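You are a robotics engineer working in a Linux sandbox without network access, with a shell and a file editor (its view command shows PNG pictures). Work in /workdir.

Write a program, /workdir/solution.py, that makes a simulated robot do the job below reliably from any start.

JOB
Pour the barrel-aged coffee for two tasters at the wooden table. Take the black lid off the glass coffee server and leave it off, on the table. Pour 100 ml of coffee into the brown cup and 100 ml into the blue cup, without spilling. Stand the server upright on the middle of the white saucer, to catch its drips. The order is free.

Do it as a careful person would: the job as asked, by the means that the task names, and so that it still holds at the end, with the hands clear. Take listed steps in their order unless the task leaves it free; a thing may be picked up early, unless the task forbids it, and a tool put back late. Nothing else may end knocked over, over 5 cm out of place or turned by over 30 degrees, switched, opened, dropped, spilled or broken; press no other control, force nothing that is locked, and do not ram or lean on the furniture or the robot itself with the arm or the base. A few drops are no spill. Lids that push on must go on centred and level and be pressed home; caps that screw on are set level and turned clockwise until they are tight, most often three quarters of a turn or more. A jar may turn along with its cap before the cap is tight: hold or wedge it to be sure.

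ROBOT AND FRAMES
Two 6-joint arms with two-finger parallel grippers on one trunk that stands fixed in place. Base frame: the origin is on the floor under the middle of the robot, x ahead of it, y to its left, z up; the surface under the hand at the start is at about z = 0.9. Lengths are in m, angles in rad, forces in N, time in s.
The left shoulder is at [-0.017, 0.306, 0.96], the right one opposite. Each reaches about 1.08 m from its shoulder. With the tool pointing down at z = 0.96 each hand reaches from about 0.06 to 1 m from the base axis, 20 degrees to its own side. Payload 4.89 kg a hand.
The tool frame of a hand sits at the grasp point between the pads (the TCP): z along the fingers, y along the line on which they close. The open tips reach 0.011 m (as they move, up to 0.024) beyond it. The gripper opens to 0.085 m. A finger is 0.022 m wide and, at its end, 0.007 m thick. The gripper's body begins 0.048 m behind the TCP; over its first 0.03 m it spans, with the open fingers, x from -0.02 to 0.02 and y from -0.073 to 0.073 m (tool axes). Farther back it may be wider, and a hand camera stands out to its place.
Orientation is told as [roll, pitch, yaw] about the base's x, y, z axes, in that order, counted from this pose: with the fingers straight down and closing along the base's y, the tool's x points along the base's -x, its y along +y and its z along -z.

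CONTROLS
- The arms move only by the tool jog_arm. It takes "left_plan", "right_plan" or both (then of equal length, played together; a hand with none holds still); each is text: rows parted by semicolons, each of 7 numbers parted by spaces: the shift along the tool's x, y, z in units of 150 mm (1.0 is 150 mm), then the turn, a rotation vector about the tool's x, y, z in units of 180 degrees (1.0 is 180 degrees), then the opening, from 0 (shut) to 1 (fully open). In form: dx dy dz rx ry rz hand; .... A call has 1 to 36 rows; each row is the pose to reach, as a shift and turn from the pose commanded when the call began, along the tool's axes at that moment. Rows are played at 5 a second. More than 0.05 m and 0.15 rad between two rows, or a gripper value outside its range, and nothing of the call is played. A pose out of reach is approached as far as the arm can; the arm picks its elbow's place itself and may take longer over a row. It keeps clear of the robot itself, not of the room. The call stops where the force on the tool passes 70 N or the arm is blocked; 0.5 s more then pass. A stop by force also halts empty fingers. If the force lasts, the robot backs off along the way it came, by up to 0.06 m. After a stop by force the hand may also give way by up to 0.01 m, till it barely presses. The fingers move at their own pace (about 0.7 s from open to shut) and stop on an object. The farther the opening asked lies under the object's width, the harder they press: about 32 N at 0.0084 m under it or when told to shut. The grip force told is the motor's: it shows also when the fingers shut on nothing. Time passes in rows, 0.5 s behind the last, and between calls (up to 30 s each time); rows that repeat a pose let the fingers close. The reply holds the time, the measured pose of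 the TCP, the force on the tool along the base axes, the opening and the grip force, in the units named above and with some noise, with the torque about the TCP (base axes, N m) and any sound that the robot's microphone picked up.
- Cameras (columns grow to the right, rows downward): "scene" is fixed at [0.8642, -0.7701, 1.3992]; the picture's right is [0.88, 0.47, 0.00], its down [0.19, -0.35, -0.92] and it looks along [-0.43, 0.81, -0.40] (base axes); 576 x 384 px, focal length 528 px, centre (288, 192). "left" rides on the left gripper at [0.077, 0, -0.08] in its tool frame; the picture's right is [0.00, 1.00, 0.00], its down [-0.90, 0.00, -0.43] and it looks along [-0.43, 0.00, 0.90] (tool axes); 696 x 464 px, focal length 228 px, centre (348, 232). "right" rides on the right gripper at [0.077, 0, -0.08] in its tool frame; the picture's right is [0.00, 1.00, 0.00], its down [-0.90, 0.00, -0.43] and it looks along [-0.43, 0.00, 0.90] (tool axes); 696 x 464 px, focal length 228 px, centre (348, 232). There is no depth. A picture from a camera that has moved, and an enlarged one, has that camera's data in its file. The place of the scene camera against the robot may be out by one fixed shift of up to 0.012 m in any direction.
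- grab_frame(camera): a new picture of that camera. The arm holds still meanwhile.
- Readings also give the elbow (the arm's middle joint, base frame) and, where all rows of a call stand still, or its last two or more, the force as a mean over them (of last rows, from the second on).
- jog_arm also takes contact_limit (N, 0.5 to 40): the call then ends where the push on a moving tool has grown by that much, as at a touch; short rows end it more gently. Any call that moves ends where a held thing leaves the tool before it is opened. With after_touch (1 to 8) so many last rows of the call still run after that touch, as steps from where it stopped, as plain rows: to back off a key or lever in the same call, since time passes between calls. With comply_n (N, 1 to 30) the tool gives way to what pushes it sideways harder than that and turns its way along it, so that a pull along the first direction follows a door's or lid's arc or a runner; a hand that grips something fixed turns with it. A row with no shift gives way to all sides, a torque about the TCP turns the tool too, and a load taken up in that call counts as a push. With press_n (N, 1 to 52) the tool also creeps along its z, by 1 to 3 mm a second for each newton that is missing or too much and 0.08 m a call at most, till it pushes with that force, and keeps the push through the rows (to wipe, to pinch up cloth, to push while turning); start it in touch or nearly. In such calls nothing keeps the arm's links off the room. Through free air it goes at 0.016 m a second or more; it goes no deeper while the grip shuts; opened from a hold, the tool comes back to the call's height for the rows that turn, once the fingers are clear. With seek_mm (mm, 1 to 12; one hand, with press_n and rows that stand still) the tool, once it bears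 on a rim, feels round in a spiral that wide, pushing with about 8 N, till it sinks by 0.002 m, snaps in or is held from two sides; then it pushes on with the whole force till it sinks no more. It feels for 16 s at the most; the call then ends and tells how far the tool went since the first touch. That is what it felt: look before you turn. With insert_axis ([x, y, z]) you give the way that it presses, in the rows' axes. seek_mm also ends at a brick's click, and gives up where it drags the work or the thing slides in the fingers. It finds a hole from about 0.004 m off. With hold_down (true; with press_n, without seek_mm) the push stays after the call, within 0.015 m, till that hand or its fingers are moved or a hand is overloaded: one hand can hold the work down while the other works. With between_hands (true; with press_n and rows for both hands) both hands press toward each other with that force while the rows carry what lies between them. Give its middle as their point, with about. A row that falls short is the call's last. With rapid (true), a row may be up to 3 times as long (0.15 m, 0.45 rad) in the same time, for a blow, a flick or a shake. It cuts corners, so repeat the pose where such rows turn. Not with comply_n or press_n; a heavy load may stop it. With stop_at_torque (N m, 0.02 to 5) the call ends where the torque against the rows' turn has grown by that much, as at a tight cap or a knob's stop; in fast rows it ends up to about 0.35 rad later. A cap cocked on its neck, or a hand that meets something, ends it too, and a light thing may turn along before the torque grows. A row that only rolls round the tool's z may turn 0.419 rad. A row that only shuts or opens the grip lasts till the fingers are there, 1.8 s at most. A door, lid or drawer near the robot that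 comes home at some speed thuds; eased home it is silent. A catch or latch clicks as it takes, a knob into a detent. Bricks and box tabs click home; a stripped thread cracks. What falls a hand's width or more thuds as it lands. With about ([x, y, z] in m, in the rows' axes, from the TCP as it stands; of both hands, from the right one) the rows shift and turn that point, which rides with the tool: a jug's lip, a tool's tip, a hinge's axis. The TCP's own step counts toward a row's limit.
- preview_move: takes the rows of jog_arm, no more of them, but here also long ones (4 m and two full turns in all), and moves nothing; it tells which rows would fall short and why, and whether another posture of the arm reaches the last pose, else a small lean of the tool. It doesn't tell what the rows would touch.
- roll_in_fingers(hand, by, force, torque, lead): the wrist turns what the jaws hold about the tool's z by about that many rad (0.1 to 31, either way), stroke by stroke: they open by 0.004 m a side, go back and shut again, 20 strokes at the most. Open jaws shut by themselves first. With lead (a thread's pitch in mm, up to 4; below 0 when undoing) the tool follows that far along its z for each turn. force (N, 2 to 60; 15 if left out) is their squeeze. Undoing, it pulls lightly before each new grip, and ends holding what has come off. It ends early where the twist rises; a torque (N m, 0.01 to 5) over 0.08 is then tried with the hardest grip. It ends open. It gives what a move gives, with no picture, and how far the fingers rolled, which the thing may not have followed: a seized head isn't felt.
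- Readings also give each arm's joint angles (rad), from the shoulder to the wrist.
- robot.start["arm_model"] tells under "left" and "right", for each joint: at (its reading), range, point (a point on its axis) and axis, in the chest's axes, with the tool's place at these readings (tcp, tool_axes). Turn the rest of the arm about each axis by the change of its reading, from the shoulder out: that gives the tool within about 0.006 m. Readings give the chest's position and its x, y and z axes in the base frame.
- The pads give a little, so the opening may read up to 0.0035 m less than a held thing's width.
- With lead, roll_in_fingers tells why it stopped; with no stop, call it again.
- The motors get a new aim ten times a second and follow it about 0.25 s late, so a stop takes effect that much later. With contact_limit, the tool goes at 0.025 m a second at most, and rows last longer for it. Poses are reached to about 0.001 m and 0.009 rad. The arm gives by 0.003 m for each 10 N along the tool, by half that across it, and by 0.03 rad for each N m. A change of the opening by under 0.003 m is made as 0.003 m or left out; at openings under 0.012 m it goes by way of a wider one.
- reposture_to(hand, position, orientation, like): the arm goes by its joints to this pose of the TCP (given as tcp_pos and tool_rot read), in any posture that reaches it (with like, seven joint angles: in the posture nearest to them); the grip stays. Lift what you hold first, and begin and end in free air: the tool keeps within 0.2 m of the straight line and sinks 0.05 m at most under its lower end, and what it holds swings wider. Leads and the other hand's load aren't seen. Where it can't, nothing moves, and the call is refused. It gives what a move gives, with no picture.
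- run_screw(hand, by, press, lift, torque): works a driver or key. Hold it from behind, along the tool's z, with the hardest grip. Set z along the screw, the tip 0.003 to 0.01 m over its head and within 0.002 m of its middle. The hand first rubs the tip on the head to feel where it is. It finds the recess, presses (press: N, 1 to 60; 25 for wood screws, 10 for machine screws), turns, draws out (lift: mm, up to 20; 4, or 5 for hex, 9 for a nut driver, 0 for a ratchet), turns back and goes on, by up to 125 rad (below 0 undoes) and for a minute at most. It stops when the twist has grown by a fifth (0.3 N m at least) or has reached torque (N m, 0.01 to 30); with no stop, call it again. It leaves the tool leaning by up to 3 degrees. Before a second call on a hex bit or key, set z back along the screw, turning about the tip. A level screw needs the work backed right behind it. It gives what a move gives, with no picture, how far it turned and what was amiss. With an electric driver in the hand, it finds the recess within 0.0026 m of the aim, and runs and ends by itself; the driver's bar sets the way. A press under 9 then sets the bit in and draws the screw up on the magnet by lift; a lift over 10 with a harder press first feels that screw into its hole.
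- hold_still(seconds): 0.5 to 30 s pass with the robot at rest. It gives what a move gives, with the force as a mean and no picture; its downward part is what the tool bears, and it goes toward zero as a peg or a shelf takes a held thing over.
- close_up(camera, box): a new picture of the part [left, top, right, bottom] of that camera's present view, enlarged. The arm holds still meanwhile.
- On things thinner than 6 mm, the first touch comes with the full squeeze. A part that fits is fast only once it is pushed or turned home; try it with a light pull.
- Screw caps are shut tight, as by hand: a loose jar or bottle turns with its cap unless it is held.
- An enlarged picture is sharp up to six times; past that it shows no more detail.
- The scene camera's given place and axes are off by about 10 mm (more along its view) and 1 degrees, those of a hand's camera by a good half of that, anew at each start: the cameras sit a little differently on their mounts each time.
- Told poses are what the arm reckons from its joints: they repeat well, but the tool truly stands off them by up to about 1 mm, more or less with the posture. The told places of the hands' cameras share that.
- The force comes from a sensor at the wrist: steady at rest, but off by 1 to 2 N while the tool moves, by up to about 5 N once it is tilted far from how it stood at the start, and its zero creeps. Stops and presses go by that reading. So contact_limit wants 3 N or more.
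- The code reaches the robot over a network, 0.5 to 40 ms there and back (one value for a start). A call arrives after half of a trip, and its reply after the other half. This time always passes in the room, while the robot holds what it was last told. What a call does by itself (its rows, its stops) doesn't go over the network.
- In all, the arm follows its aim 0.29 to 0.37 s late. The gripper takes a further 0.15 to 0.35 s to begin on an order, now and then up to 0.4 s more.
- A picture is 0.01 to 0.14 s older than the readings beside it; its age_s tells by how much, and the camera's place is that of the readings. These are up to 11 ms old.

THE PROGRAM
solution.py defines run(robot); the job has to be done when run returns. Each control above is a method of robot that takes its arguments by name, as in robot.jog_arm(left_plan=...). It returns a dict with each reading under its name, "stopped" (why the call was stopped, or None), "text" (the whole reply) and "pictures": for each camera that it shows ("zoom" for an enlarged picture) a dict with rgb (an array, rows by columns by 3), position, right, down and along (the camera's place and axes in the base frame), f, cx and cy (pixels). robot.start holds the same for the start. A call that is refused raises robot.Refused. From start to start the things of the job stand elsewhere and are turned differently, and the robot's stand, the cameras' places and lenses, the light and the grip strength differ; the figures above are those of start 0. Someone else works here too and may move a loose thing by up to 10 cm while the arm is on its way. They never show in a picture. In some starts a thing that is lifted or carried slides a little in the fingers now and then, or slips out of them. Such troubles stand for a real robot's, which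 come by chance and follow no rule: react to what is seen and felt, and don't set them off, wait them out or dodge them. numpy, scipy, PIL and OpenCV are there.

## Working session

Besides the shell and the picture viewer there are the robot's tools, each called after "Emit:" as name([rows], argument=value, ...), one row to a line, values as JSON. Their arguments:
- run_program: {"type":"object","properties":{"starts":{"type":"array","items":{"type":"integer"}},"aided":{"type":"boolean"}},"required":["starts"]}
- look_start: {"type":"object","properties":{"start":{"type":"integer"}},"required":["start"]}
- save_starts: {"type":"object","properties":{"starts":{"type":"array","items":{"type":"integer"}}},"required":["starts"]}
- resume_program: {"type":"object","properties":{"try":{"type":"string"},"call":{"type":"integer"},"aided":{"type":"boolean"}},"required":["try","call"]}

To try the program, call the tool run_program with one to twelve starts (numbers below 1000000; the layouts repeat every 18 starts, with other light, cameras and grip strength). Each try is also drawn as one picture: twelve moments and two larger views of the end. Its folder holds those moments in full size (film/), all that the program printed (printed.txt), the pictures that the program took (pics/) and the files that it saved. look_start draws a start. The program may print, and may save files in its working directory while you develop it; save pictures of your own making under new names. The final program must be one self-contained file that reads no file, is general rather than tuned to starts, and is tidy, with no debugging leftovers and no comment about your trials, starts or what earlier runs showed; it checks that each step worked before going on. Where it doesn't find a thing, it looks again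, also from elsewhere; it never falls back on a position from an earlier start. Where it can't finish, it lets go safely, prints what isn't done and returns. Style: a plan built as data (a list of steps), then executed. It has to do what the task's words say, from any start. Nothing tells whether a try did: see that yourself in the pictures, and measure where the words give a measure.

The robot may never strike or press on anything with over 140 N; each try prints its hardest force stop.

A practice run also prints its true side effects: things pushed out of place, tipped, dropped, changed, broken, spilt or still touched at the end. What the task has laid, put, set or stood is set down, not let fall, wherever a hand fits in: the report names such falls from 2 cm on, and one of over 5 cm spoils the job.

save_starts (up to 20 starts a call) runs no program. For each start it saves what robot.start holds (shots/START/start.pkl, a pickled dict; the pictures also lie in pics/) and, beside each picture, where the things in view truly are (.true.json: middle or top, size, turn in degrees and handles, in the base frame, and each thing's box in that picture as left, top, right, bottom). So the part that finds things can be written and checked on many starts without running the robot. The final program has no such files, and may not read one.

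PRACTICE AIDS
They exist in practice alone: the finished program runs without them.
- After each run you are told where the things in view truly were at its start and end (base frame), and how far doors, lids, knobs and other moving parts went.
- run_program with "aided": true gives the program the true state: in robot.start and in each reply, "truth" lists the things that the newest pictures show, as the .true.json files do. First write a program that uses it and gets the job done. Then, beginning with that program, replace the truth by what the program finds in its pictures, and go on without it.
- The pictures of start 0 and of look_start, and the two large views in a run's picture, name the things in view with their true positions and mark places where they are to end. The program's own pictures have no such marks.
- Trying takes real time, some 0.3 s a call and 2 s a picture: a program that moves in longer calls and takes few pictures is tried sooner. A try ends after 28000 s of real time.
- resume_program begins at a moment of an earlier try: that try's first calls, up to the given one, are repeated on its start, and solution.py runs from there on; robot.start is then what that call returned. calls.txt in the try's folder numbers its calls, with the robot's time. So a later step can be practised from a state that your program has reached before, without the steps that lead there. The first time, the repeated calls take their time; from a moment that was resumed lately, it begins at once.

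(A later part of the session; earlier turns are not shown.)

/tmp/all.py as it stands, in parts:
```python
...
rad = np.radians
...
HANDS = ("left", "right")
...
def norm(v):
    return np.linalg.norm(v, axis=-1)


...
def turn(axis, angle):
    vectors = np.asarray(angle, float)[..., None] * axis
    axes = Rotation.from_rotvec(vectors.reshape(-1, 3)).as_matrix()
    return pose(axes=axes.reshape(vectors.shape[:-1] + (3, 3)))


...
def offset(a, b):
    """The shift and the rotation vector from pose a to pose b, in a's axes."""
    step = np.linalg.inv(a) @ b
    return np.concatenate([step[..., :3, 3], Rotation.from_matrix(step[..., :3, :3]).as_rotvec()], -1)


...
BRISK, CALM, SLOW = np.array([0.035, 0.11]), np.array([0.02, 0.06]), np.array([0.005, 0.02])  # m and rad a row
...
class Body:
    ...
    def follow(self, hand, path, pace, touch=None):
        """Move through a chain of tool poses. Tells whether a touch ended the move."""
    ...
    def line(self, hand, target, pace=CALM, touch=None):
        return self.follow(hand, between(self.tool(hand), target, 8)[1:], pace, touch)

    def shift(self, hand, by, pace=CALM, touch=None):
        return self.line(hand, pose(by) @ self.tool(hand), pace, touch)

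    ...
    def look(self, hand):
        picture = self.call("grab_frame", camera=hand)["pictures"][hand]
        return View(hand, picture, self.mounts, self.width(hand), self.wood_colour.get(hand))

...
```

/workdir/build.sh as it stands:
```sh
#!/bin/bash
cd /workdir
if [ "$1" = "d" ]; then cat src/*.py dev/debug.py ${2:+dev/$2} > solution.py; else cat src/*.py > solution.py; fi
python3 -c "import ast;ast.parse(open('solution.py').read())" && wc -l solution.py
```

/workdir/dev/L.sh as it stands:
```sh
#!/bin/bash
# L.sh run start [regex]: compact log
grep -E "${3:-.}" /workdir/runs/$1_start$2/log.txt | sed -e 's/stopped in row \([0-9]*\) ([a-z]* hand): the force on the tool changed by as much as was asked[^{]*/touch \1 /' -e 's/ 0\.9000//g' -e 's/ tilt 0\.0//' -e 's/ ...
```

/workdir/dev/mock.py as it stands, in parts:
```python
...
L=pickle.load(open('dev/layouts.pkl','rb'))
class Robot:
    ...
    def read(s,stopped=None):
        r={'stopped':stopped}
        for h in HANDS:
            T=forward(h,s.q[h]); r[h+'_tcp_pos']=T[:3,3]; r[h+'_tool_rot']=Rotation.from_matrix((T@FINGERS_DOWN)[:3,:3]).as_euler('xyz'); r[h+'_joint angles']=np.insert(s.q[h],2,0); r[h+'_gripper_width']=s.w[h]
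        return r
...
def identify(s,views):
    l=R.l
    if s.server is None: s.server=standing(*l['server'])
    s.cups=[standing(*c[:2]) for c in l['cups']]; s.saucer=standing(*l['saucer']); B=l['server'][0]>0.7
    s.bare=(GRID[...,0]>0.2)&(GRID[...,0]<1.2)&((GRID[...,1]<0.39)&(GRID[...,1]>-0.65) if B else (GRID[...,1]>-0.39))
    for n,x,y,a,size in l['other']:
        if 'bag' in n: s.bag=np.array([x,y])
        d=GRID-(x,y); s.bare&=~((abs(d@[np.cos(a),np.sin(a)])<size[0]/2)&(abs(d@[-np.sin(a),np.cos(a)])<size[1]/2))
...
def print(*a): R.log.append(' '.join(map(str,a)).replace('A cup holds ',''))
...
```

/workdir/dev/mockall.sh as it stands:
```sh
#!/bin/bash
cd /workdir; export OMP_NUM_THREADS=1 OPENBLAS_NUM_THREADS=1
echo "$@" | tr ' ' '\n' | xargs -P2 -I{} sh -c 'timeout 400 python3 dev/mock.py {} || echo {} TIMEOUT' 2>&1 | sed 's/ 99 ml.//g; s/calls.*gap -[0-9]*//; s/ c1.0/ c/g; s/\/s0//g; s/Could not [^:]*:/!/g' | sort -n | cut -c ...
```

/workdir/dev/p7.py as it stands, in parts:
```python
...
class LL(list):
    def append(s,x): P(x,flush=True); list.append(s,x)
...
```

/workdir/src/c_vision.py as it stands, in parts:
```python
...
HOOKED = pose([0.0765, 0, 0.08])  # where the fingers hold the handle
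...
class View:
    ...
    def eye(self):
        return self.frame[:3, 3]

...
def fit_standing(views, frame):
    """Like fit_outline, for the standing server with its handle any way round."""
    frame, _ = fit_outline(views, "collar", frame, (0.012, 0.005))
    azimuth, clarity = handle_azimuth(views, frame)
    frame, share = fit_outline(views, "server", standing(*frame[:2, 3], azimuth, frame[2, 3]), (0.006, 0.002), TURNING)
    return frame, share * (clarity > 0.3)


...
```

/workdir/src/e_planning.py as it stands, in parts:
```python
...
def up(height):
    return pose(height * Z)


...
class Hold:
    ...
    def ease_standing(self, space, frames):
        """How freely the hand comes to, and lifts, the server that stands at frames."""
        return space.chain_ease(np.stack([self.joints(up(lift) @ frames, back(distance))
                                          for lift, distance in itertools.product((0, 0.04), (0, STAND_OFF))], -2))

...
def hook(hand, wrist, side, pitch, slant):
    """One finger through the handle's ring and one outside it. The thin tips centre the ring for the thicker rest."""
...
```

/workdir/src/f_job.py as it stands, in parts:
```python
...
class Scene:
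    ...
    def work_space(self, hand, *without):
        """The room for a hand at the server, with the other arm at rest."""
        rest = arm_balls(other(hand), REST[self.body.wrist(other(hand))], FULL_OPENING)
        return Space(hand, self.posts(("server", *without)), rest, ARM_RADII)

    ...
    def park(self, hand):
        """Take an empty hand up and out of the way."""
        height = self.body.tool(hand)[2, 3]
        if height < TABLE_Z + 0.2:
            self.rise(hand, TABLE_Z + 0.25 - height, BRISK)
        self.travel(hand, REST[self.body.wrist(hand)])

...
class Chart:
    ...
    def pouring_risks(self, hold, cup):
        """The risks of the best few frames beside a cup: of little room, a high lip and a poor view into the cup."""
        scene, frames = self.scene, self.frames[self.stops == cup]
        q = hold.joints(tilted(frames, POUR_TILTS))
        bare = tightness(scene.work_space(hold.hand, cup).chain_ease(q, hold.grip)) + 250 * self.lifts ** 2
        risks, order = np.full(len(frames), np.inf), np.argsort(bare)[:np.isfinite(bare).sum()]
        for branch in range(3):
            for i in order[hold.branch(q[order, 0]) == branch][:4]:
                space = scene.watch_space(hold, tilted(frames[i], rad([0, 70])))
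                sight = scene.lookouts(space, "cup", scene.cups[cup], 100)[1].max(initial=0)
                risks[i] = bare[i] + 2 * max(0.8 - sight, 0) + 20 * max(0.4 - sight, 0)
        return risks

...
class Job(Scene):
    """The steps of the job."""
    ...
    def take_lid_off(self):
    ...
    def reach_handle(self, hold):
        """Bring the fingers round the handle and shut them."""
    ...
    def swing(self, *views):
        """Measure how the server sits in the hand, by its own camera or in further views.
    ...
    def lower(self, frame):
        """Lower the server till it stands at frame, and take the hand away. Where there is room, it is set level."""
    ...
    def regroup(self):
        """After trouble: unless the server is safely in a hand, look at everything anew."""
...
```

```bash
cd /workdir; export OMP_NUM_THREADS=1 OPENBLAS_NUM_THREADS=1; head -c 1500 dev/vol.py; echo; sed -i 's/+ 250 \* self.lifts \*\* 2/+ 6 * self.lifts/' src/f_job.py; dev/mockall.sh 11 7; ./build.sh d; for k in 40 44; do W=140 dev/L.sh 036 $k 'swing|\] ml' | sed 's/ w 0.*//' | tr '\n' ';' | sed 's/\[[0-9]* [0-9]*s\]//g' | cut -c1-1500; echo; done
```

```text
import numpy as np
zs=np.array([0.003,0.006,0.017,0.03,0.08,0.108,0.119]); rs=np.array([0.050,0.056,0.060,0.057,0.0405,0.0415,0.044])
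g=np.mgrid[-0.062:0.062:0.001,-0.062:0.062:0.001,0.0035:0.119:0.001].reshape(3,-1).T
g=g[np.hypot(g[:,0],g[:,1])<np.interp(g[:,2],zs,rs)]
print('cap',len(g)/1000)
for t in range(30,106,5):
    a=np.radians(t); up=np.array([np.sin(a),0,np.cos(a)])
    print(t,((g-[-0.05,0,0.118])@up<0).sum()/1000,end=' | ')
print()
# clearance of outer profile to cup (with handle) for lip heights
prof=np.array([[0.05,0],[0.058,0.005],[0.062,0.017],[0.059,0.03],[0.051,0.055],[0.0445,0.08],[0.0445,0.108],[0.052,0.119]])
P=np.concatenate([np.linspace(a,b,10) for a,b in zip(prof,prof[1:])]); P=np.c_[-P[:,0]+0.052,P[:,1]-0.119]
cup=np.array([[0.0495,0.959],[0.06,0.955],[0.072,0.95],[0.076,0.94],[0.07,0.925]])
T=[0,25,40,50,60,70,100]; H=[1.115,1.085,1.045,1.02,1.003,0.993,0.99]
for t in range(0,101,10):
    a=np.radians(t); R=np.array([[np.cos(a),-np.sin(a)],[np.sin(a),np.cos(a)]])
    Q=P@R.T+[0.02,np.interp(t,T,H)]
    print(t,'foot %.3f gap %.3f'%(Q[:,1].min(),np.linalg.norm(Q[:,None]-cup,axis=-1).min()))

7 30s  L-1/-1/p16 c (0.38,-0.29,60) R+1/+1/p16/s12 c s0.8 (0.39,-0.08,30) Done.
11 25s  pinch left L-1/-1/p16 (0.46,-0.13,20) R+1/+1/p16/s18 HIGH70 c HIGH70 c s0.7 (0.40,0.02,40) Done.
1629 solution.py
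 swing 1.9 lean [ 0.1 -0.4] total [-0.5 2.6 0.6 -0. -0. 1.9]; swing 2.1 lean [-0.7 0.1] total [ 1.6 2.8 -0.7 0. 0. 1.9]; ml 0.0 tilt 0.10 [1]; ml 0.0 tilt 41.94 [42]; ml 0.0 tilt 45.70 [46]; ml 0.0 tilt 48.77 [49]; ml 0.0 tilt 52.58 [53]; ml 0.0 tilt 56.07 [56]; ml 0.0 tilt 59.30 [59]; ml 0.0 tilt 63.01 [63]; ml 0.0 tilt 66.38 [66]; ml 14.0 tilt 70.03 [70]; ml 25.7 tilt 70.03 [70]; ml 64.2 tilt 73.46 [73]; ml 61.0 tilt 73.46 [73]; ml 91.2 tilt 76.21 [76]; ml 85.9 tilt 76.21 [76]; ml 100.8 tilt 77.33 [77]; ml 93.8 tilt 77.33 [77]; ml 103.6 tilt 77.55 [77]; ml 96.4 tilt 77.55 [77]; ml 108.7 tilt 78.14 [78]; ml 100.8 tilt 78.14 [78]; swing 1.3 lean [-0.5 -0.2] total [-0.5 3. -0.4 0. -0. 1.2]; ml 0.0 tilt 0.33 [0]; ml 0.0 tilt 75.03 [74]; ml 0.0 tilt 78.49 [78]; ml 23.5 tilt 82.12 [81]; ml 31.0 tilt 82.12 [81]; ml 64.6 tilt 85.62 [85]; ml 59.7 tilt 85.62 [85]; ml 90.1 tilt 88.92 [88]; ml 84.9 tilt 88.92 [88]; ml 103.1 tilt 90.82 [90]; ml 95.9 tilt 90.82 [90]; ml 105.9 tilt 91.30 [90]; ml 98.1 tilt 91.30 [90]; swing 6.4 lean [-6.2 0. ] total [-0.6 3. -0.8 -0. 0. -1.4];

 swing 1.8 lean [-0.6 -1.3] total [-1.5 0.1 1.9 0. 0. 1.1]; swing 11.6 lean [-8. -1.9] total [-7. -0.8 -2.3 0. -0. -8. ]; ml 0.0 tilt 0.38 [1]; ml 0.0 tilt 41.67 [42]; ml 0.0 tilt 45.28 [46]; ml 0.0 tilt 48.88 [49]; ml 0.0 tilt 52.29 [53]; ml 0.0 tilt 55.74 [56]; ml 0.0 tilt 59.28 [60]; ml 14.0 tilt 62.79 [63]; ml 18.4 tilt 62.79 [63]; ml 62.8 tilt 66.43 [67]; ml 61.5 tilt 66.43 [67]; ml 91.7 tilt 68.71 [69]; ml 86.5 tilt 68.71 [69]; ml 101.4 tilt 69.61 [70]; ml 94.3 tilt 69.61 [70]; ml 109.2 tilt 70.30 [70]; ml 101.4 tilt 70.30 [70]; swing 2.1 lean [ 1.3 -1.5] total [ 0.7 0.7 2.5 -0. 0. 0.7]; ml 0.0 tilt 0.50 [1]; ml 0.0 tilt 66.70 [67]; ml 1.9 tilt 70.42 [71]; ml 5.1 tilt 70.42 [71]; ml 37.8 tilt 73.94 [74];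 ml 40.8 tilt 73.94 [74]; ml 77.5 tilt 77.24 [77]; ml 70.7 tilt 77.24 [77]; ml 95.9 tilt 79.42 [79]; ml 89.6 tilt 79.42 [79]; ml 103.1 tilt 80.31 [80]; ml 96.4 tilt 80.31 [80]; ml 106.4 tilt 80.69 [81]; ml 99.2 tilt 80.69 [81]; swing 1.2 lean [-0.5 -0.9] total [-1.7 0.7 1.5 -0. -0. -0.6];
```

Emit:
run_program(starts=[47,49,50,46,58,56,37,39,43,51,53,54], aided=true)

```text
start 47: the program ran to its end; ended at 468 s after 286 calls; force stops 0; side effects: none; picture: runs/037_start47/film.png
truly, at the start (base frame, m): coffee server middle [0.907, 0.151, 0.96], turned 152.0 degrees; coffee cup middle [1.002, -0.046, 0.929], turned -35.0 degrees; coffee cup middle [1.03, -0.216, 0.929], turned 11.0 degrees; saucer middle [0.397, 0.02, 0.91], turned 76.0 degrees; teaspoon middle [0.57, -0.23, 0.907], turned -6.0 degrees; kitchen scale tare button middle [0.474, 0.175, 0.919], slid to -0.0 (shut 0.0, open 0.002); kitchen scale middle [0.56, 0.23, 0.909], turned -90.0 degrees; coffee bag middle [0.892, -0.287, 0.992], turned -109.0 degrees; server lid middle [0.897, 0.156, 1.017], turned 152.0 degrees
truly, at the end (base frame, m): coffee server middle [0.405, 0.014, 0.971], turned 141.0 degrees; coffee cup middle [1.002, -0.046, 0.929], turned -35.0 degrees; coffee cup middle [1.03, -0.216, 0.929], turned 11.0 degrees; saucer middle [0.397, 0.02, 0.91], turned 76.0 degrees; kitchen scale middle [0.56, 0.23, 0.909], turned -90.0 degrees
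truly, parts that move: kitchen scale tare button slides from 0 (shut) to 2 (open) mm: -0 at the start, -0 to -0 on the way, -0 at the end
A cup holds 100 ml.
A cup holds 101 ml.
Done.

start 49: the program ran to its end; ended at 560 s after 353 calls; force stops 0; side effects: none; picture: runs/037_start49/film.png
truly, at the start (base frame, m): coffee server middle [0.571, -0.244, 0.96], turned 169.0 degrees; coffee cup middle [0.292, 0.061, 0.929], turned -154.0 degrees; coffee cup middle [0.64, 0.115, 0.929], turned 128.0 degrees; saucer middle [1.059, 0.11, 0.91], turned 64.0 degrees; server lid middle [0.56, -0.242, 1.017], turned 170.0 degrees; coffee bag middle [0.542, 0.331, 0.992], turned 71.0 degrees
truly, at the end (base frame, m): coffee server middle [1.047, 0.11, 0.971], turned 40.0 degrees; coffee cup middle [0.292, 0.061, 0.929], turned -154.0 degrees; coffee cup middle [0.64, 0.115, 0.929], turned 128.0 degrees; saucer middle [1.06, 0.111, 0.91], turned 63.0 degrees; coffee bag middle [0.542, 0.331, 0.992], turned 71.0 degrees
truly, parts that move: kitchen scale tare button slides from 0 (shut) to 2 (open) mm: -0 at the start, -0 to -0 on the way, -0 at the end
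A cup holds 103 ml.
A cup holds 99 ml.
Done.

start 50: the program ran to its end; ended at 413 s after 253 calls; force stops 0; side effects: none; picture: runs/037_start50/film.png
truly, at the start (base frame, m): coffee server middle [0.87, 0.207, 0.96], turned 117.0 degrees; coffee cup middle [0.977, -0.024, 0.929], turned -43.0 degrees; coffee cup middle [0.754, 0.029, 0.929], turned -171.0 degrees; saucer middle [0.282, -0.075, 0.91], turned -90.0 degrees; kitchen scale tare button middle [0.474, 0.175, 0.919], slid to -0.0 (shut 0.0, open 0.002); kitchen scale middle [0.56, 0.23, 0.909], turned -90.0 degrees
truly, at the end (base frame, m): coffee server middle [0.286, -0.082, 0.97], turned 109.0 degrees; coffee cup middle [0.977, -0.024, 0.929], turned -43.0 degrees; coffee cup middle [0.754, 0.029, 0.929], turned -171.0 degrees; saucer middle [0.282, -0.074, 0.91], turned -90.0 degrees; kitchen scale tare button middle [0.474, 0.175, 0.919], slid to -0.0 (shut 0.0, open 0.002); kitchen scale middle [0.56, 0.23, 0.909], turned -90.0 degrees
truly, parts that move: kitchen scale tare button slides from 0 (shut) to 2 (open) mm: -0 at the start, -0 to -0 on the way, -0 at the end
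A cup holds 101 ml.
A cup holds 100 ml.
Done.

start 46: the program ran to its end; ended at 331 s after 197 calls; force stops 0; side effects: none; picture: runs/037_start46/film.png
truly, at the start (base frame, m): coffee server middle [0.409, -0.12, 0.96], turned 131.0 degrees; coffee cup middle [0.404, 0.229, 0.929], turned -19.0 degrees; coffee cup middle [0.424, 0.067, 0.929], turned -178.0 degrees; saucer middle [0.941, 0.073, 0.91], turned -58.0 degrees; server lid middle [0.402, -0.112, 1.017], turned 131.0 degrees; coffee bag middle [0.549, 0.381, 0.992], turned 71.0 degrees
truly, at the end (base frame, m): coffee server middle [0.931, 0.079, 0.971], turned -21.0 degrees; coffee cup middle [0.404, 0.229, 0.929], turned -19.0 degrees; coffee cup middle [0.424, 0.067, 0.929], turned -178.0 degrees; saucer middle [0.941, 0.073, 0.91], turned -58.0 degrees; coffee bag middle [0.549, 0.381, 0.992], turned 71.0 degrees
truly, parts that move: kitchen scale tare button slides from 0 (shut) to 2 (open) mm: -0 at the start, -0 to -0 on the way, -0 at the end
A cup holds 98 ml.
A cup holds 98 ml.
Done.

start 58: the program ran to its end; ended at 366 s after 217 calls; force stops 0; side effects: none; picture: runs/037_start58/film.png
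truly, at the start (base frame, m): coffee server middle [0.53, -0.143, 0.96], turned 85.0 degrees; coffee cup middle [0.397, -0.08, 0.929], turned -88.0 degrees; coffee cup middle [0.431, 0.251, 0.929], turned -178.0 degrees; saucer middle [0.829, 0.116, 0.91], turned -83.0 degrees; coffee bag middle [0.592, 0.381, 0.992], turned 71.0 degrees; server lid middle [0.531, -0.132, 1.017], turned 85.0 degrees; teaspoon middle [0.83, 0.28, 0.907], turned 174.0 degrees
truly, at the end (base frame, m): coffee server middle [0.834, 0.109, 0.97], turned 121.0 degrees; coffee cup middle [0.397, -0.08, 0.929], turned -87.0 degrees; coffee cup middle [0.431, 0.251, 0.929], turned -178.0 degrees; saucer middle [0.829, 0.116, 0.91], turned -83.0 degrees; coffee bag middle [0.592, 0.381, 0.992], turned 71.0 degrees
truly, parts that move: kitchen scale tare button slides from 0 (shut) to 2 (open) mm: -0 at the start, -0 to -0 on the way, -0 at the end
A cup holds 100 ml.
A cup holds 104 ml.
Done.

start 56: the program ran to its end; ended at 417 s after 256 calls; force stops 0; side effects: none; picture: runs/037_start56/film.png
truly, at the start (base frame, m): coffee server middle [0.507, -0.285, 0.96], turned 68.0 degrees; coffee cup middle [0.273, 0.108, 0.929], turned 83.0 degrees; coffee cup middle [0.687, 0.069, 0.929], turned -88.0 degrees; saucer middle [1.032, 0.16, 0.91], turned 122.0 degrees; server lid middle [0.511, -0.275, 1.017], turned 68.0 degrees; coffee bag middle [0.565, 0.331, 0.992], turned 71.0 degrees
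truly, at the end (base frame, m): coffee server middle [1.025, 0.15, 0.971], turned 60.0 degrees; coffee cup middle [0.273, 0.108, 0.929], turned 83.0 degrees; coffee cup middle [0.687, 0.069, 0.929], turned -88.0 degrees; saucer middle [1.032, 0.16, 0.91], turned 122.0 degrees; coffee bag middle [0.565, 0.331, 0.992], turned 71.0 degrees
truly, parts that move: kitchen scale tare button slides from 0 (shut) to 2 (open) mm: -0 at the start, -0 to -0 on the way, -0 at the end
A cup holds 99 ml.
A cup holds 100 ml.
Done.

start 37: the program ran to its end; ended at 409 s after 247 calls; force stops 0; side effects: none; picture: runs/037_start37/film.png
truly, at the start (base frame, m): coffee server middle [0.764, 0.206, 0.96], turned 105.0 degrees; coffee cup middle [0.981, 0.033, 0.929], turned 128.0 degrees; coffee cup middle [0.695, -0.121, 0.929], turned -81.0 degrees; saucer middle [0.366, -0.048, 0.91], turned 10.0 degrees; teaspoon middle [0.57, -0.23, 0.907], turned -6.0 degrees; kitchen scale tare button middle [0.474, 0.175, 0.919], slid to -0.0 (shut 0.0, open 0.002); kitchen scale middle [0.56, 0.23, 0.909], turned -90.0 degrees
truly, at the end (base frame, m): coffee server middle [0.374, -0.054, 0.971], turned 130.0 degrees; coffee cup middle [0.981, 0.033, 0.929], turned 128.0 degrees; coffee cup middle [0.695, -0.121, 0.929], turned -81.0 degrees; saucer middle [0.366, -0.048, 0.91], turned 10.0 degrees; kitchen scale tare button middle [0.474, 0.175, 0.919], slid to -0.0 (shut 0.0, open 0.002); kitchen scale middle [0.56, 0.23, 0.909], turned -90.0 degrees
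truly, parts that move: kitchen scale tare button slides from 0 (shut) to 2 (open) mm: -0 at the start, -0 to -0 on the way, -0 at the end
A cup holds 98 ml.
A cup holds 98 ml.
Done.

start 39: the program ran to its end; ended at 435 s after 260 calls; force stops 0; side effects: none; picture: runs/037_start39/film.png
truly, at the start (base frame, m): coffee server middle [0.634, 0.107, 0.96], turned -161.0 degrees; coffee cup middle [0.288, 0.05, 0.929], turned 121.0 degrees; coffee cup middle [0.345, 0.322, 0.929], turned 101.0 degrees; saucer middle [0.942, 0.055, 0.91], turned 58.0 degrees; coffee bag middle [0.508, 0.381, 0.992], turned 71.0 degrees; server lid middle [0.624, 0.103, 1.017], turned -161.0 degrees
truly, at the end (base frame, m): coffee server middle [0.935, 0.064, 0.971], turned -49.0 degrees; coffee cup middle [0.288, 0.05, 0.929], turned 122.0 degrees; coffee cup middle [0.345, 0.322, 0.929], turned 101.0 degrees; saucer middle [0.941, 0.055, 0.91], turned 57.0 degrees; coffee bag middle [0.508, 0.381, 0.992], turned 71.0 degrees
truly, parts that move: kitchen scale tare button slides from 0 (shut) to 2 (open) mm: -0 at the start, -0 to -0 on the way, -0 at the end
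A cup holds 105 ml.
A cup holds 101 ml.
Done.

start 43: the program ran to its end; ended at 416 s after 260 calls; force stops 0; side effects: none; picture: runs/037_start43/film.png
truly, at the start (base frame, m): coffee server middle [0.797, 0.154, 0.96], turned -128.0 degrees; coffee cup middle [1.036, -0.084, 0.929], turned 116.0 degrees; coffee cup middle [0.791, -0.211, 0.929], turned 40.0 degrees; saucer middle [0.385, -0.077, 0.91], turned -128.0 degrees; kitchen scale tare button middle [0.474, 0.075, 0.919], slid to -0.0 (shut 0.0, open 0.002); kitchen scale middle [0.56, 0.13, 0.909], turned -90.0 degrees; teaspoon middle [0.57, -0.33, 0.907], turned -6.0 degrees; server lid middle [0.79, 0.145, 1.017], turned -128.0 degrees
truly, at the end (base frame, m): coffee server middle [0.397, -0.069, 0.971], turned -148.0 degrees; coffee cup middle [1.036, -0.084, 0.929], turned 116.0 degrees; coffee cup middle [0.791, -0.211, 0.929], turned 40.0 degrees; saucer middle [0.385, -0.076, 0.91], turned -130.0 degrees; teaspoon middle [0.57, -0.33, 0.907], turned -6.0 degrees
truly, parts that move: kitchen scale tare button slides from 0 (shut) to 2 (open) mm: -0 at the start, -0 to -0 on the way, -0 at the end
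A cup holds 100 ml.
A cup holds 100 ml.
Done.

start 51: the program ran to its end; ended at 365 s after 219 calls; force stops 0; side effects: none; picture: runs/037_start51/film.png
truly, at the start (base frame, m): coffee server middle [0.427, -0.206, 0.96], turned 19.0 degrees; coffee cup middle [0.447, -0.023, 0.929], turned 47.0 degrees; coffee cup middle [0.37, 0.139, 0.929], turned -177.0 degrees; saucer middle [0.773, 0.0, 0.91], turned 33.0 degrees; server lid middle [0.437, -0.203, 1.017], turned 19.0 degrees; coffee bag middle [0.508, 0.196, 0.992], turned 71.0 degrees
truly, at the end (base frame, m): coffee server middle [0.772, -0.008, 0.97], turned 88.0 degrees; coffee cup middle [0.447, -0.023, 0.929], turned 47.0 degrees; coffee cup middle [0.37, 0.139, 0.929], turned -177.0 degrees; saucer middle [0.773, 0.0, 0.91], turned 33.0 degrees; server lid middle [0.436, -0.362, 0.911], turned 19.0 degrees
truly, parts that move: kitchen scale tare button slides from 0 (shut) to 2 (open) mm: -0 at the start, -0 to -0 on the way, -0 at the end
A cup holds 99 ml.
A cup holds 100 ml.
Done.

start 53: the program ran to its end; ended at 374 s after 217 calls; force stops 0; side effects: none; picture: runs/037_start53/film.png
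truly, at the start (base frame, m): coffee server middle [0.442, -0.155, 0.96], turned -13.0 degrees; coffee cup middle [0.279, 0.354, 0.929], turned -116.0 degrees; coffee cup middle [0.567, 0.155, 0.929], turned -154.0 degrees; saucer middle [0.965, 0.057, 0.91], turned -44.0 degrees; server lid middle [0.453, -0.158, 1.017], turned -13.0 degrees; coffee bag middle [0.508, 0.367, 0.992], turned 71.0 degrees
truly, at the end (base frame, m): coffee server middle [0.971, 0.046, 0.971], turned 130.0 degrees; coffee cup middle [0.279, 0.354, 0.929], turned -116.0 degrees; coffee cup middle [0.567, 0.155, 0.929], turned -154.0 degrees; saucer middle [0.965, 0.057, 0.91], turned -44.0 degrees; coffee bag middle [0.508, 0.367, 0.992], turned 71.0 degrees
truly, parts that move: kitchen scale tare button slides from 0 (shut) to 2 (open) mm: -0 at the start, -0 to -0 on the way, -0 at the end
A cup holds 99 ml.
A cup holds 98 ml.
Done.

start 54: the program ran to its end; ended at 421 s after 253 calls; force stops 0; side effects: none; picture: runs/037_start54/film.png
truly, at the start (base frame, m): coffee server middle [0.525, -0.284, 0.96], turned 171.0 degrees; coffee cup middle [0.335, -0.238, 0.929], turned 143.0 degrees; coffee cup middle [0.36, 0.107, 0.929], turned -69.0 degrees; saucer middle [0.718, 0.096, 0.91], turned -116.0 degrees; server lid middle [0.514, -0.282, 1.017], turned 171.0 degrees; coffee bag middle [0.508, 0.242, 0.992], turned 71.0 degrees
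truly, at the end (base frame, m): coffee server middle [0.711, 0.103, 0.971], turned -42.0 degrees; coffee cup middle [0.335, -0.238, 0.929], turned 143.0 degrees; coffee cup middle [0.36, 0.107, 0.929], turned -69.0 degrees; saucer middle [0.718, 0.096, 0.91], turned -116.0 degrees; coffee bag middle [0.508, 0.242, 0.992], turned 71.0 degrees
truly, parts that move: kitchen scale tare button slides from 0 (shut) to 2 (open) mm: -0 at the start, -0 to -0 on the way, -0 at the end
A cup holds 99 ml.
A cup holds 99 ml.
Done.
```

```bash
cd /workdir; cat > dev/S.sh <<'E'
#!/bin/bash
# S.sh run: per start: holds, swings, troubles
cd /workdir
for d in runs/$1_start*; do echo "${d##*start}: $(grep -E '\] (swing|> reach_handle|!|held|HEARD)' $d/log.txt | sed -E "s/^\[[0-9]+ [0-9]+s\] //; s/> reach_handle \('(.)[a-z]*', (-?1), '?([^')]*)'?\)/<\1\2 \3>/; s/held (.)[a-z]* 1 .* share ([0-9.]*) .*tilt ([0-9]*)\).*/\1\2 T\3/; s/held (.)[a-z]* 1 .* share ([0-9.]*) .*/\1\2/; s/swing ([0-9.inf]*) .*/s\1;/" | tr '\n' ' ' | cut -c1-${W:-400})"; done
E
chmod +x dev/S.sh; dev/S.sh 037; W=190 dev/L.sh 036 44 'held' | head -3
```

```text
37: HEARD pop <r-1 +1/p8/s0> r0.54 T0 s4.8; r0.51 T3 s4.8; <l1 -1/p16/s12> l0.49 T0 s0.6; l0.61 T3 s3.1; l0.60 T6 s5.9; l0.56 T13 s17.1; 
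39: HEARD pop <r1 +1/p16/s12> r0.68 T1 s2.0; r0.40 T0 s1.9; r0.63 T0 s1.1; <r-1 -1/p16/s0> r0.60 T1 s1.8; r0.61 T1 s3.6; r0.54 T1 s3.8; 
43: HEARD pop <l-1 -1/p16/s0> l0.55 T0 s1.5; l0.53 T1 s2.1; l0.56 T1 s2.1; <r1 +1/p16/s12> r0.60 T0 s1.0; r0.64 T1 s1.8; r0.55 T1 s5.8; 
46: HEARD pop <r1 -1/p23/s0> r0.44 T1 s0.4; r0.41 T0 s1.3; r0.55 T0 s2.0; r0.56 T0 s2.2; 
47: HEARD pop <l1 None> <r-1 +1/p8/s0> r0.44 T0 s1.0; r0.43 T1 s1.9; ! carry: no clear way for the server ! carry: no clear way for the server r0.40 T0 s1.1; <l1 -1/p16/s12> l0.53 T0 s1.3; l0.31 T0 s3.5; l0.51 T1 s1.6; 
49: HEARD pop <l1 -1/p23/s12> l0.64 T2 s2.1; l0.49 T2 s3.3; <r-1 +1/p16/s0> r0.52 T1 s4.1; r0.47 T2 s5.3; r0.62 T4 s11.6; r0.70 T6 s15.1; <l-1 +1/p16/s0> l0.55 T0 s4.3; l0.64 T8 s14.4; <l-1 +1/p0/s12> l0.69 T0 s1.6; l0.55 T5 s6.8; 
50: HEARD pop <l-1 +1/p23/s0> l0.60 T1 s0.9; l0.65 T2 s4.4; <r-1 +1/p8/s0> r0.65 T0 s1.7; r0.71 T1 s2.1; r0.69 T1 s2.1; r0.71 T1 s2.8; 
51: HEARD pop <l-1 +1/p16/s0> l0.48 T1 s0.5; l0.50 T1 s0.9; l0.39 T1 s1.2; l0.55 T7 s7.3; 
53: HEARD pop <r1 +1/p23/s12> r0.60 T4 s5.5; r0.56 T4 s4.3; r0.40 T4 s3.8; r0.58 T4 s4.1; 
54: HEARD pop <l-1 -1/p16/s0> l0.45 T1 s5.9; l0.43 T2 s2.0; l0.54 T9 s13.1; <r-1 -1/p16/s0> r0.51 T1 s4.5; r0.58 T4 s10.2; r0.62 T6 s9.4; 
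56: HEARD pop <r1 -1/p16/s0> r0.45 T1 s3.0; r0.24 T1 s4.5; r0.47 T1 s1.5; <l-1 +1/p8/s0> l0.42 T0 s1.0; l0.49 T3 s6.7; l0.50 T3 s4.1; 
58: HEARD pop <r-1 +1/p16/s0> r0.46 T1 s1.2; r0.41 T0 s1.3; r0.60 T7 s9.9; r0.63 T6 s10.0; 
[79 134s] held right 1 0.6054 -0.2832 0.9243 az -114.6 tilt 1.4 share 0.42 moved [ 0.3 -2.2 0.3] [-0.6 -1.3 1.1] T(0.6058 -0.2828 0.9220 az -115 tilt 1)
[87 148s] held right 1 0.5639 0.0928 1.0652 az -68.9 tilt 7.9 share 0.44 moved [-3.7 0.8 -6. ] [-8.1 -1.3 -9.2] T(0.5653 0.0878 1.0670 az -60 tilt 1)
[143 227s] held right 1 0.3510 0.0584 1.0739 az -21.4 tilt 2.4 share 0.36 moved [10.4 -7.8 2.8] [ 1.4 -1.4 8.7] T(0.3475 0.0572 1.0710 az -22 tilt 1)
```

```bash
cd /workdir; for k in 37 49 54 58; do echo == $k; W=165 dev/L.sh 037 $k '\] (swing|held|> reach|> lower|stands.* 1 )' | sed -E 's/held [a-z]* 1//; s/moved \[[^]]*\] \[[^]]*\]//' | awk '/stands/{if(!p)next} {p=/lower/; print}' | tail -n 13; done
```

```text
== 37
[88 162s] > lower 0.3400 0.2300 az -40.0
[100 178s] stands right 1 0.3405 0.2326 az -48.3 share 0.71  T(0.3384 0.2314 az -48 tilt 0)
[104 185s] > reach_handle ('left', 1, '-1/p16/s12')
[124 212s]  0.3394 0.2294 0.9248 az -48.4 tilt 0.7 share 0.49  T(0.3384 0.2304 0.9240 az -48 tilt 0)
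[124 212s] swing 0.6 lean [ 0.2 -0.5] total [ 0.6 0.1 0.7 -0. 0. 0. ]
[132 226s]  0.7633 -0.1071 0.9877 az 20.5 tilt 3.3 share 0.61  T(0.7635 -0.1100 0.9830 az 21 tilt 3)
[132 226s] swing 3.1 lean [ 2.8 -1. ] total [-0.2 -0.3 0.2 0. 0. 0.6]
[183 301s]  1.0053 0.1101 0.9873 az 61.8 tilt 5.6 share 0.60  T(1.0087 0.1060 0.9790 az 62 tilt 6)
[183 301s] swing 5.9 lean [ 5.2 -1.3] total [-0.2 -0.3 -0.3 0. 0. 2.3]
[226 380s]  0.3751 -0.0513 0.9920 az -41.3 tilt 12.7 share 0.56  T(0.3636 -0.0554 0.9740 az -42 tilt 13)
[226 380s] swing 17.1 lean [11.5 -5.5] total [ 0.1 -0.1 -1. -0. -0. 10.9]
[226 380s] > lower 0.3664 -0.0470 0.9090 az -50.0
[238 396s] stands left 1 0.3622 -0.0481 0.9090 az -50.5 share 0.63  T(0.3667 -0.0453 0.9080 az -50 tilt 2)
== 49
[276 438s]  0.7820 0.0631 0.9225 az -97.2 tilt 2.1 share 0.55  T(0.7820 0.0633 0.9240 az -95 tilt 0)
[276 438s] swing 4.3 lean [-2.3 -0.4] total [-0.7 -0.1 -1.4 0. -0. -3.6]
[281 448s]  0.2971 -0.2480 0.9879 az 171.8 tilt 8.6 share 0.64  T(0.2983 -0.2570 0.9790 az 175 tilt 8)
[281 448s] swing 14.4 lean [-8.1 -2. ] total [ -0.4 -0.1 -1.3 0. 0. -11.6]
[281 448s] > lower 0.3000 -0.2500 az 180.0
[293 464s] stands left 1 0.2997 -0.2484 az -175.9 share 0.57  T(0.3003 -0.2504 az -177 tilt 0)
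[297 471s] > reach_handle ('left', -1, '+1/p0/s12')
[317 500s]  0.3006 -0.2506 0.9237 az -178.1 tilt 0.2 share 0.69  T(0.3003 -0.2504 0.9250 az -177 tilt 0)
[317 500s] swing 1.6 lean [-0.1 0. ] total [-0.5 -0. -1.2 0. 0. -1.6]
[332 529s]  1.0554 0.1129 0.9946 az -142.8 tilt 5.4 share 0.55  T(1.0579 0.1090 0.9910 az -142 tilt 5)
[332 529s] swing 6.8 lean [-5.4 -0.6] total [-1.2 0.4 -4. 0. 0. -4. ]
[332 529s] > lower 1.0591 0.1162 0.9090 az -140.0
[344 545s] stands left 1 1.0607 0.1105 0.9090 az -143.1 share 0.34  T(1.0557 0.1173 0.9050 az -140 tilt 5)
== 54
[145 246s]  0.8922 -0.0531 0.9588 az 106.9 tilt 12.1 share 0.54  T(0.9009 -0.0499 0.9500 az 105 tilt 9)
[145 246s] swing 13.1 lean [11.6 -0.8] total [-1.5 -1.1 -1.6 -0. 0. 6. ]
[145 246s] > lower -0.0500 az 100.0
[157 262s] stands left 1 0.8953 -0.0484 az 96.8 share 0.75  T(0.8954 -0.0492 az 97 tilt 0)
[161 269s] > reach_handle ('right', -1, '-1/p16/s0')
[182 301s]  0.8957 -0.0486 0.9227 az 100.6 tilt 2.5 share 0.51  T(0.8954 -0.0482 0.9230 az 97 tilt 1)
[182 301s] swing 4.5 lean [ 2.4 -0.9] total [-1.5 1.1 -1.1 -0. -0. 3.6]
[193 322s]  0.2931 0.1175 0.9889 az 164.0 tilt 7.0 share 0.58  T(0.2965 0.1198 0.9850 az 158 tilt 4)
[193 322s] swing 10.2 lean [ 6.3 -2.7] total [-0.7 1.3 0.8 0. 0. 7.4]
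[232 393s]  0.7111 0.0921 0.9973 az 139.6 tilt 6.2 share 0.62  T(0.7174 0.0954 0.9900 az 138 tilt 6)
[232 393s] swing 9.4 lean [ 6. -1.1] total [ 1.2 0.4 -0.6 -0. -0. 7. ]
[232 393s] > lower 0.7192 0.0970 0.9090 az 140.0
[244 408s] stands right 1 0.7201 0.0989 0.9090 az 137.2 share 0.54  T(0.7194 0.0954 0.9090 az 138 tilt 1)
== 58
[56 84s] > reach_handle ('right', -1, '+1/p16/s0')
[79 148s]  0.5324 -0.1348 0.9259 az -93.9 tilt 0.7 share 0.46  T(0.5310 -0.1327 0.9240 az -95 tilt 1)
[79 148s] swing 1.2 lean [ 0.4 -0.3] total [ 0.7 -0.4 1.5 0. -0. 1.1]
[87 163s]  0.4650 0.1947 0.9909 az -50.6 tilt 1.1 share 0.41  T(0.4639 0.1958 0.9900 az -51 tilt 0)
[87 163s] swing 1.3 lean [-0.8 -0.8] total [ 0.3 -0.5 1.8 0. -0. 0.7]
[144 250s]  0.4241 -0.1613 0.9887 az -78.2 tilt 6.9 share 0.60  T(0.4305 -0.1580 0.9790 az -77 tilt 7)
[144 250s] swing 9.9 lean [-6.6 -0.9] total [ 1. -0.3 0.3 0. -0. -7.3]
[198 340s]  0.8237 0.1113 0.9989 az -60.6 tilt 6.2 share 0.63  T(0.8283 0.1158 0.9910 az -60 tilt 6)
[198 340s] swing 10.0 lean [-6.4 -0.3] total [ 1.3 -0.2 -0.3 0. -0. -7.7]
[198 340s] > lower 0.8290 0.1177 0.9090 az -60.0
[210 355s] stands right 1 0.8331 0.1189 0.9090 az -59.6 share 0.48  T(0.8282 0.1187 0.9090 az -59 tilt 1)
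```

```bash
cd /workdir; cat > dev/y34.py <<'E'

TW = (-7, 0, -7, 0); PITCH = 16
def run(robot):
    j = Job(robot); b = j.body; j.regroup(); j.take_lid_off()
    for hand in HANDS: j.park(hand)
    for twist in TW:
        opts = [(w, hook(*w, rad(PITCH), 0)) for w in itertools.product(HANDS, (1, -1), (1, -1))]
        fr = np.array([j.server, up(0.08) @ j.server @ turn(Z, 0.25), up(0.08) @ j.server @ turn(Z, -0.25)])
        w, h = max(opts, key=lambda o: o[1].ease_standing(j.work_space(o[1].hand), fr).min())
        if h.ease_standing(j.work_space(h.hand), fr).min() < 0.003: print('no hook'); return
        j.hook, j.lean = h, np.eye(4); j.reach_handle(h); A = HOOKED @ turn(Y, -rad(10))
        t = replace(h, grip=A @ turn(Z, w[2] * rad(twist)) @ np.linalg.inv(A) @ h.grip)
        if twist: b.line(h.hand, j.server @ t.grip, SLOW / 2)
        j.hook = j.hold = t; out = []
        def m():
            j.swing(); y = -offset(HOOKED, np.linalg.inv(j.hook.grip @ np.linalg.inv(j.hold.grip)) @ HOOKED)[5]
            out.append('%.0f/%.0f/T%s' % (-w[2] * np.degrees(offset(np.eye(4), j.lean)[3]), twist - w[2] * np.degrees(y), [x.get('tilt') for x in _S['truth'] if x['name'] == 'coffee server'][0]))
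        m(); b.shift(h.hand, 0.025 * Z, SLOW); m()
        for k in range(7):
            b.follow(h.hand, np.array([fr[1], up(-0.03) @ fr[2], up(0.08) @ fr[0]]) @ t.grip, CALM)
            if k % 2: b.follow(h.hand, np.array([up(0.08) @ fr[0] @ HOOKED @ turn(Y, -rad(a)) @ np.linalg.inv(HOOKED) for a in (20, 40, 20, 0)]) @ t.grip, CALM)
            m()
            if np.degrees(norm(offset(np.eye(4), j.lean)[3:])) > 18: break
        print(w, twist, *out, flush=True)
        b.line(h.hand, up(0.04) @ j.server @ j.hold.grip); j.lower(j.server)
        j.server = fit_standing([b.look(h.hand)], j.server)[0]; j.park(h.hand)
E
./build.sh d y34.py
```

```text
1655 solution.py
```

Emit:
run_program(starts=[58,54,37,46], aided=true)

```text
start 58: the program ran to its end; ended at 90 s after 62 calls; force stops 0; side effects: none; picture: runs/038_start58/film.png
truly, at the start (base frame, m): coffee server middle [0.53, -0.143, 0.96], turned 85.0 degrees; coffee cup middle [0.397, -0.08, 0.929], turned -88.0 degrees; coffee cup middle [0.431, 0.251, 0.929], turned -178.0 degrees; saucer middle [0.829, 0.116, 0.91], turned -83.0 degrees; coffee bag middle [0.592, 0.381, 0.992], turned 71.0 degrees; server lid middle [0.531, -0.132, 1.017], turned 85.0 degrees; teaspoon middle [0.83, 0.28, 0.907], turned 174.0 degrees
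truly, at the end (base frame, m): coffee server middle [0.53, -0.143, 0.96], turned 85.0 degrees; coffee cup middle [0.397, -0.08, 0.929], turned -88.0 degrees; coffee cup middle [0.431, 0.251, 0.929], turned -178.0 degrees; saucer middle [0.829, 0.116, 0.91], turned -83.0 degrees; coffee bag middle [0.592, 0.381, 0.992], turned 71.0 degrees
truly, parts that move: kitchen scale tare button slides from 0 (shut) to 2 (open) mm: -0 at the start, -0 to -0 on the way, -0 at the end
solution.py:1565: RuntimeWarning: invalid value encountered in arccos
  def _desc(f): return '%.4f %.4f %.4f az %.1f tilt %.1f' % (*f[:3, 3], np.degrees(azimuth_of(f)), np.degrees(np.arccos(min(1, f[2, 2]))))
no hook

start 54: the program ran to its end; ended at 87 s after 60 calls; force stops 0; side effects: none; picture: runs/038_start54/film.png
truly, at the start (base frame, m): coffee server middle [0.525, -0.284, 0.96], turned 171.0 degrees; coffee cup middle [0.335, -0.238, 0.929], turned 143.0 degrees; coffee cup middle [0.36, 0.107, 0.929], turned -69.0 degrees; saucer middle [0.718, 0.096, 0.91], turned -116.0 degrees; server lid middle [0.514, -0.282, 1.017], turned 171.0 degrees; coffee bag middle [0.508, 0.242, 0.992], turned 71.0 degrees
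truly, at the end (base frame, m): coffee server middle [0.524, -0.284, 0.96], turned 171.0 degrees; coffee cup middle [0.335, -0.238, 0.929], turned 143.0 degrees; coffee cup middle [0.36, 0.107, 0.929], turned -69.0 degrees; saucer middle [0.718, 0.096, 0.91], turned -116.0 degrees; coffee bag middle [0.508, 0.242, 0.992], turned 71.0 degrees
truly, parts that move: kitchen scale tare button slides from 0 (shut) to 2 (open) mm: -0 at the start, -0 to -0 on the way, -0 at the end
no hook

start 37: the program ran to its end; ended at 90 s after 60 calls; force stops 0; side effects: none; picture: runs/038_start37/film.png
truly, at the start (base frame, m): coffee server middle [0.764, 0.206, 0.96], turned 105.0 degrees; coffee cup middle [0.981, 0.033, 0.929], turned 128.0 degrees; coffee cup middle [0.695, -0.121, 0.929], turned -81.0 degrees; saucer middle [0.366, -0.048, 0.91], turned 10.0 degrees; teaspoon middle [0.57, -0.23, 0.907], turned -6.0 degrees; kitchen scale tare button middle [0.474, 0.175, 0.919], slid to -0.0 (shut 0.0, open 0.002); kitchen scale middle [0.56, 0.23, 0.909], turned -90.0 degrees
truly, at the end (base frame, m): coffee server middle [0.763, 0.206, 0.96], turned 105.0 degrees; coffee cup middle [0.981, 0.033, 0.929], turned 128.0 degrees; coffee cup middle [0.695, -0.121, 0.929], turned -81.0 degrees; saucer middle [0.366, -0.048, 0.91], turned 10.0 degrees; kitchen scale tare button middle [0.474, 0.175, 0.919], slid to -0.0 (shut 0.0, open 0.002); kitchen scale middle [0.56, 0.23, 0.909], turned -90.0 degrees
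truly, parts that move: kitchen scale tare button slides from 0 (shut) to 2 (open) mm: -0 at the start, -0 to -0 on the way, -0 at the end
no hook

start 46: the program ran to its end; ended at 86 s after 60 calls; force stops 0; side effects: none; picture: runs/038_start46/film.png
truly, at the start (base frame, m): coffee server middle [0.409, -0.12, 0.96], turned 131.0 degrees; coffee cup middle [0.404, 0.229, 0.929], turned -19.0 degrees; coffee cup middle [0.424, 0.067, 0.929], turned -178.0 degrees; saucer middle [0.941, 0.073, 0.91], turned -58.0 degrees; server lid middle [0.402, -0.112, 1.017], turned 131.0 degrees; coffee bag middle [0.549, 0.381, 0.992], turned 71.0 degrees
truly, at the end (base frame, m): coffee server middle [0.409, -0.122, 0.96], turned 131.0 degrees; coffee cup middle [0.404, 0.229, 0.929], turned -19.0 degrees; coffee cup middle [0.424, 0.067, 0.929], turned -178.0 degrees; saucer middle [0.941, 0.073, 0.91], turned -58.0 degrees; coffee bag middle [0.549, 0.381, 0.992], turned 71.0 degrees
truly, parts that move: kitchen scale tare button slides from 0 (shut) to 2 (open) mm: -0 at the start, -0 to -0 on the way, -0 at the end
solution.py:1565: RuntimeWarning: invalid value encountered in arccos
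  def _desc(f): return '%.4f %.4f %.4f az %.1f tilt %.1f' % (*f[:3, 3], np.degrees(azimuth_of(f)), np.degrees(np.arccos(min(1, f[2, 2]))))
no hook
```

```bash
cd /workdir; export OMP_NUM_THREADS=1; cat > dev/p11.py <<'E'
import sys; sys.argv=sys.argv[:1]
exec(open('dev/mock.py').read())
P=builtins.print
for i in (4,0,1,10,13):
  R=Robot(i%18); R.log=[]; R.l=L[i]; j=Job(R); j.identify([])
  fr = np.array([j.server, up(0.08) @ j.server @ turn(Z, 0.25), up(0.08) @ j.server @ turn(Z, -0.25)])
  for w in itertools.product(HANDS, (1, -1), (1, -1)):
    h=hook(*w, rad(16), 0); e=h.ease_standing(j.work_space(h.hand), fr)
    if e.max()>0: P(i,w,e*100)
E
python3 dev/p11.py; W=200 dev/L.sh 038 58 | tail -5
```

```text
4 ('left', 1, 1) [  -7.11 -100.      1.39]
4 ('left', -1, 1) [   0.01 -100.      3.6 ]
4 ('right', 1, 1) [-100.      0.07 -100.  ]
4 ('right', 1, -1) [   2.99 -100.      5.52]
4 ('right', -1, 1) [   1.61    5.66 -100.  ]
4 ('right', -1, -1) [  -3.05 -100.      1.37]
0 ('left', 1, -1) [-2.67 -0.05  0.03]
0 ('left', -1, -1) [   1.26    4.45 -100.  ]
1 ('left', 1, 1) [-2.91 -0.19  1.23]
1 ('left', -1, 1) [ 2.99 -0.19  7.59]
1 ('right', 1, 1) [-100.      0.19 -100.  ]
1 ('right', -1, 1) [2.99 6.09 0.26]
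10 ('left', 1, -1) [1.93 0.37 3.84]
10 ('left', -1, -1) [  -1.19    0.37 -100.  ]
10 ('right', 1, -1) [2.99 0.27 4.91]
10 ('right', -1, 1) [-100.   -100.      0.72]
13 ('left', -1, -1) [-100.      3.11 -100.  ]
13 ('right', 1, 1) [-100.      0.31 -100.  ]
13 ('right', -1, 1) [-100.      0.31 -100.  ]
[50 74s] > lay_lid_down right
[54 80s] STOP touch 6 {'right': ([0.5816, 0.0222, 0.9329], [-0.6, -0.3, 1.5], 0.0451)}
[55 82s] grip right 0.064 -> 0.0646 [0.5815, 0.0222, 0.9329] [-0.2, -0.4, 0.5]
[58 84s] search lid [([0.58, 0.022], 0.83)]
[58 84s] fit lid 1 0.5805 0.0208 az 0.0 share 0.97 moved [ 0.533 -1.203 0. ] [0. 0. 0.] T(0.5800 0.0220 az -95 tilt 0)
```

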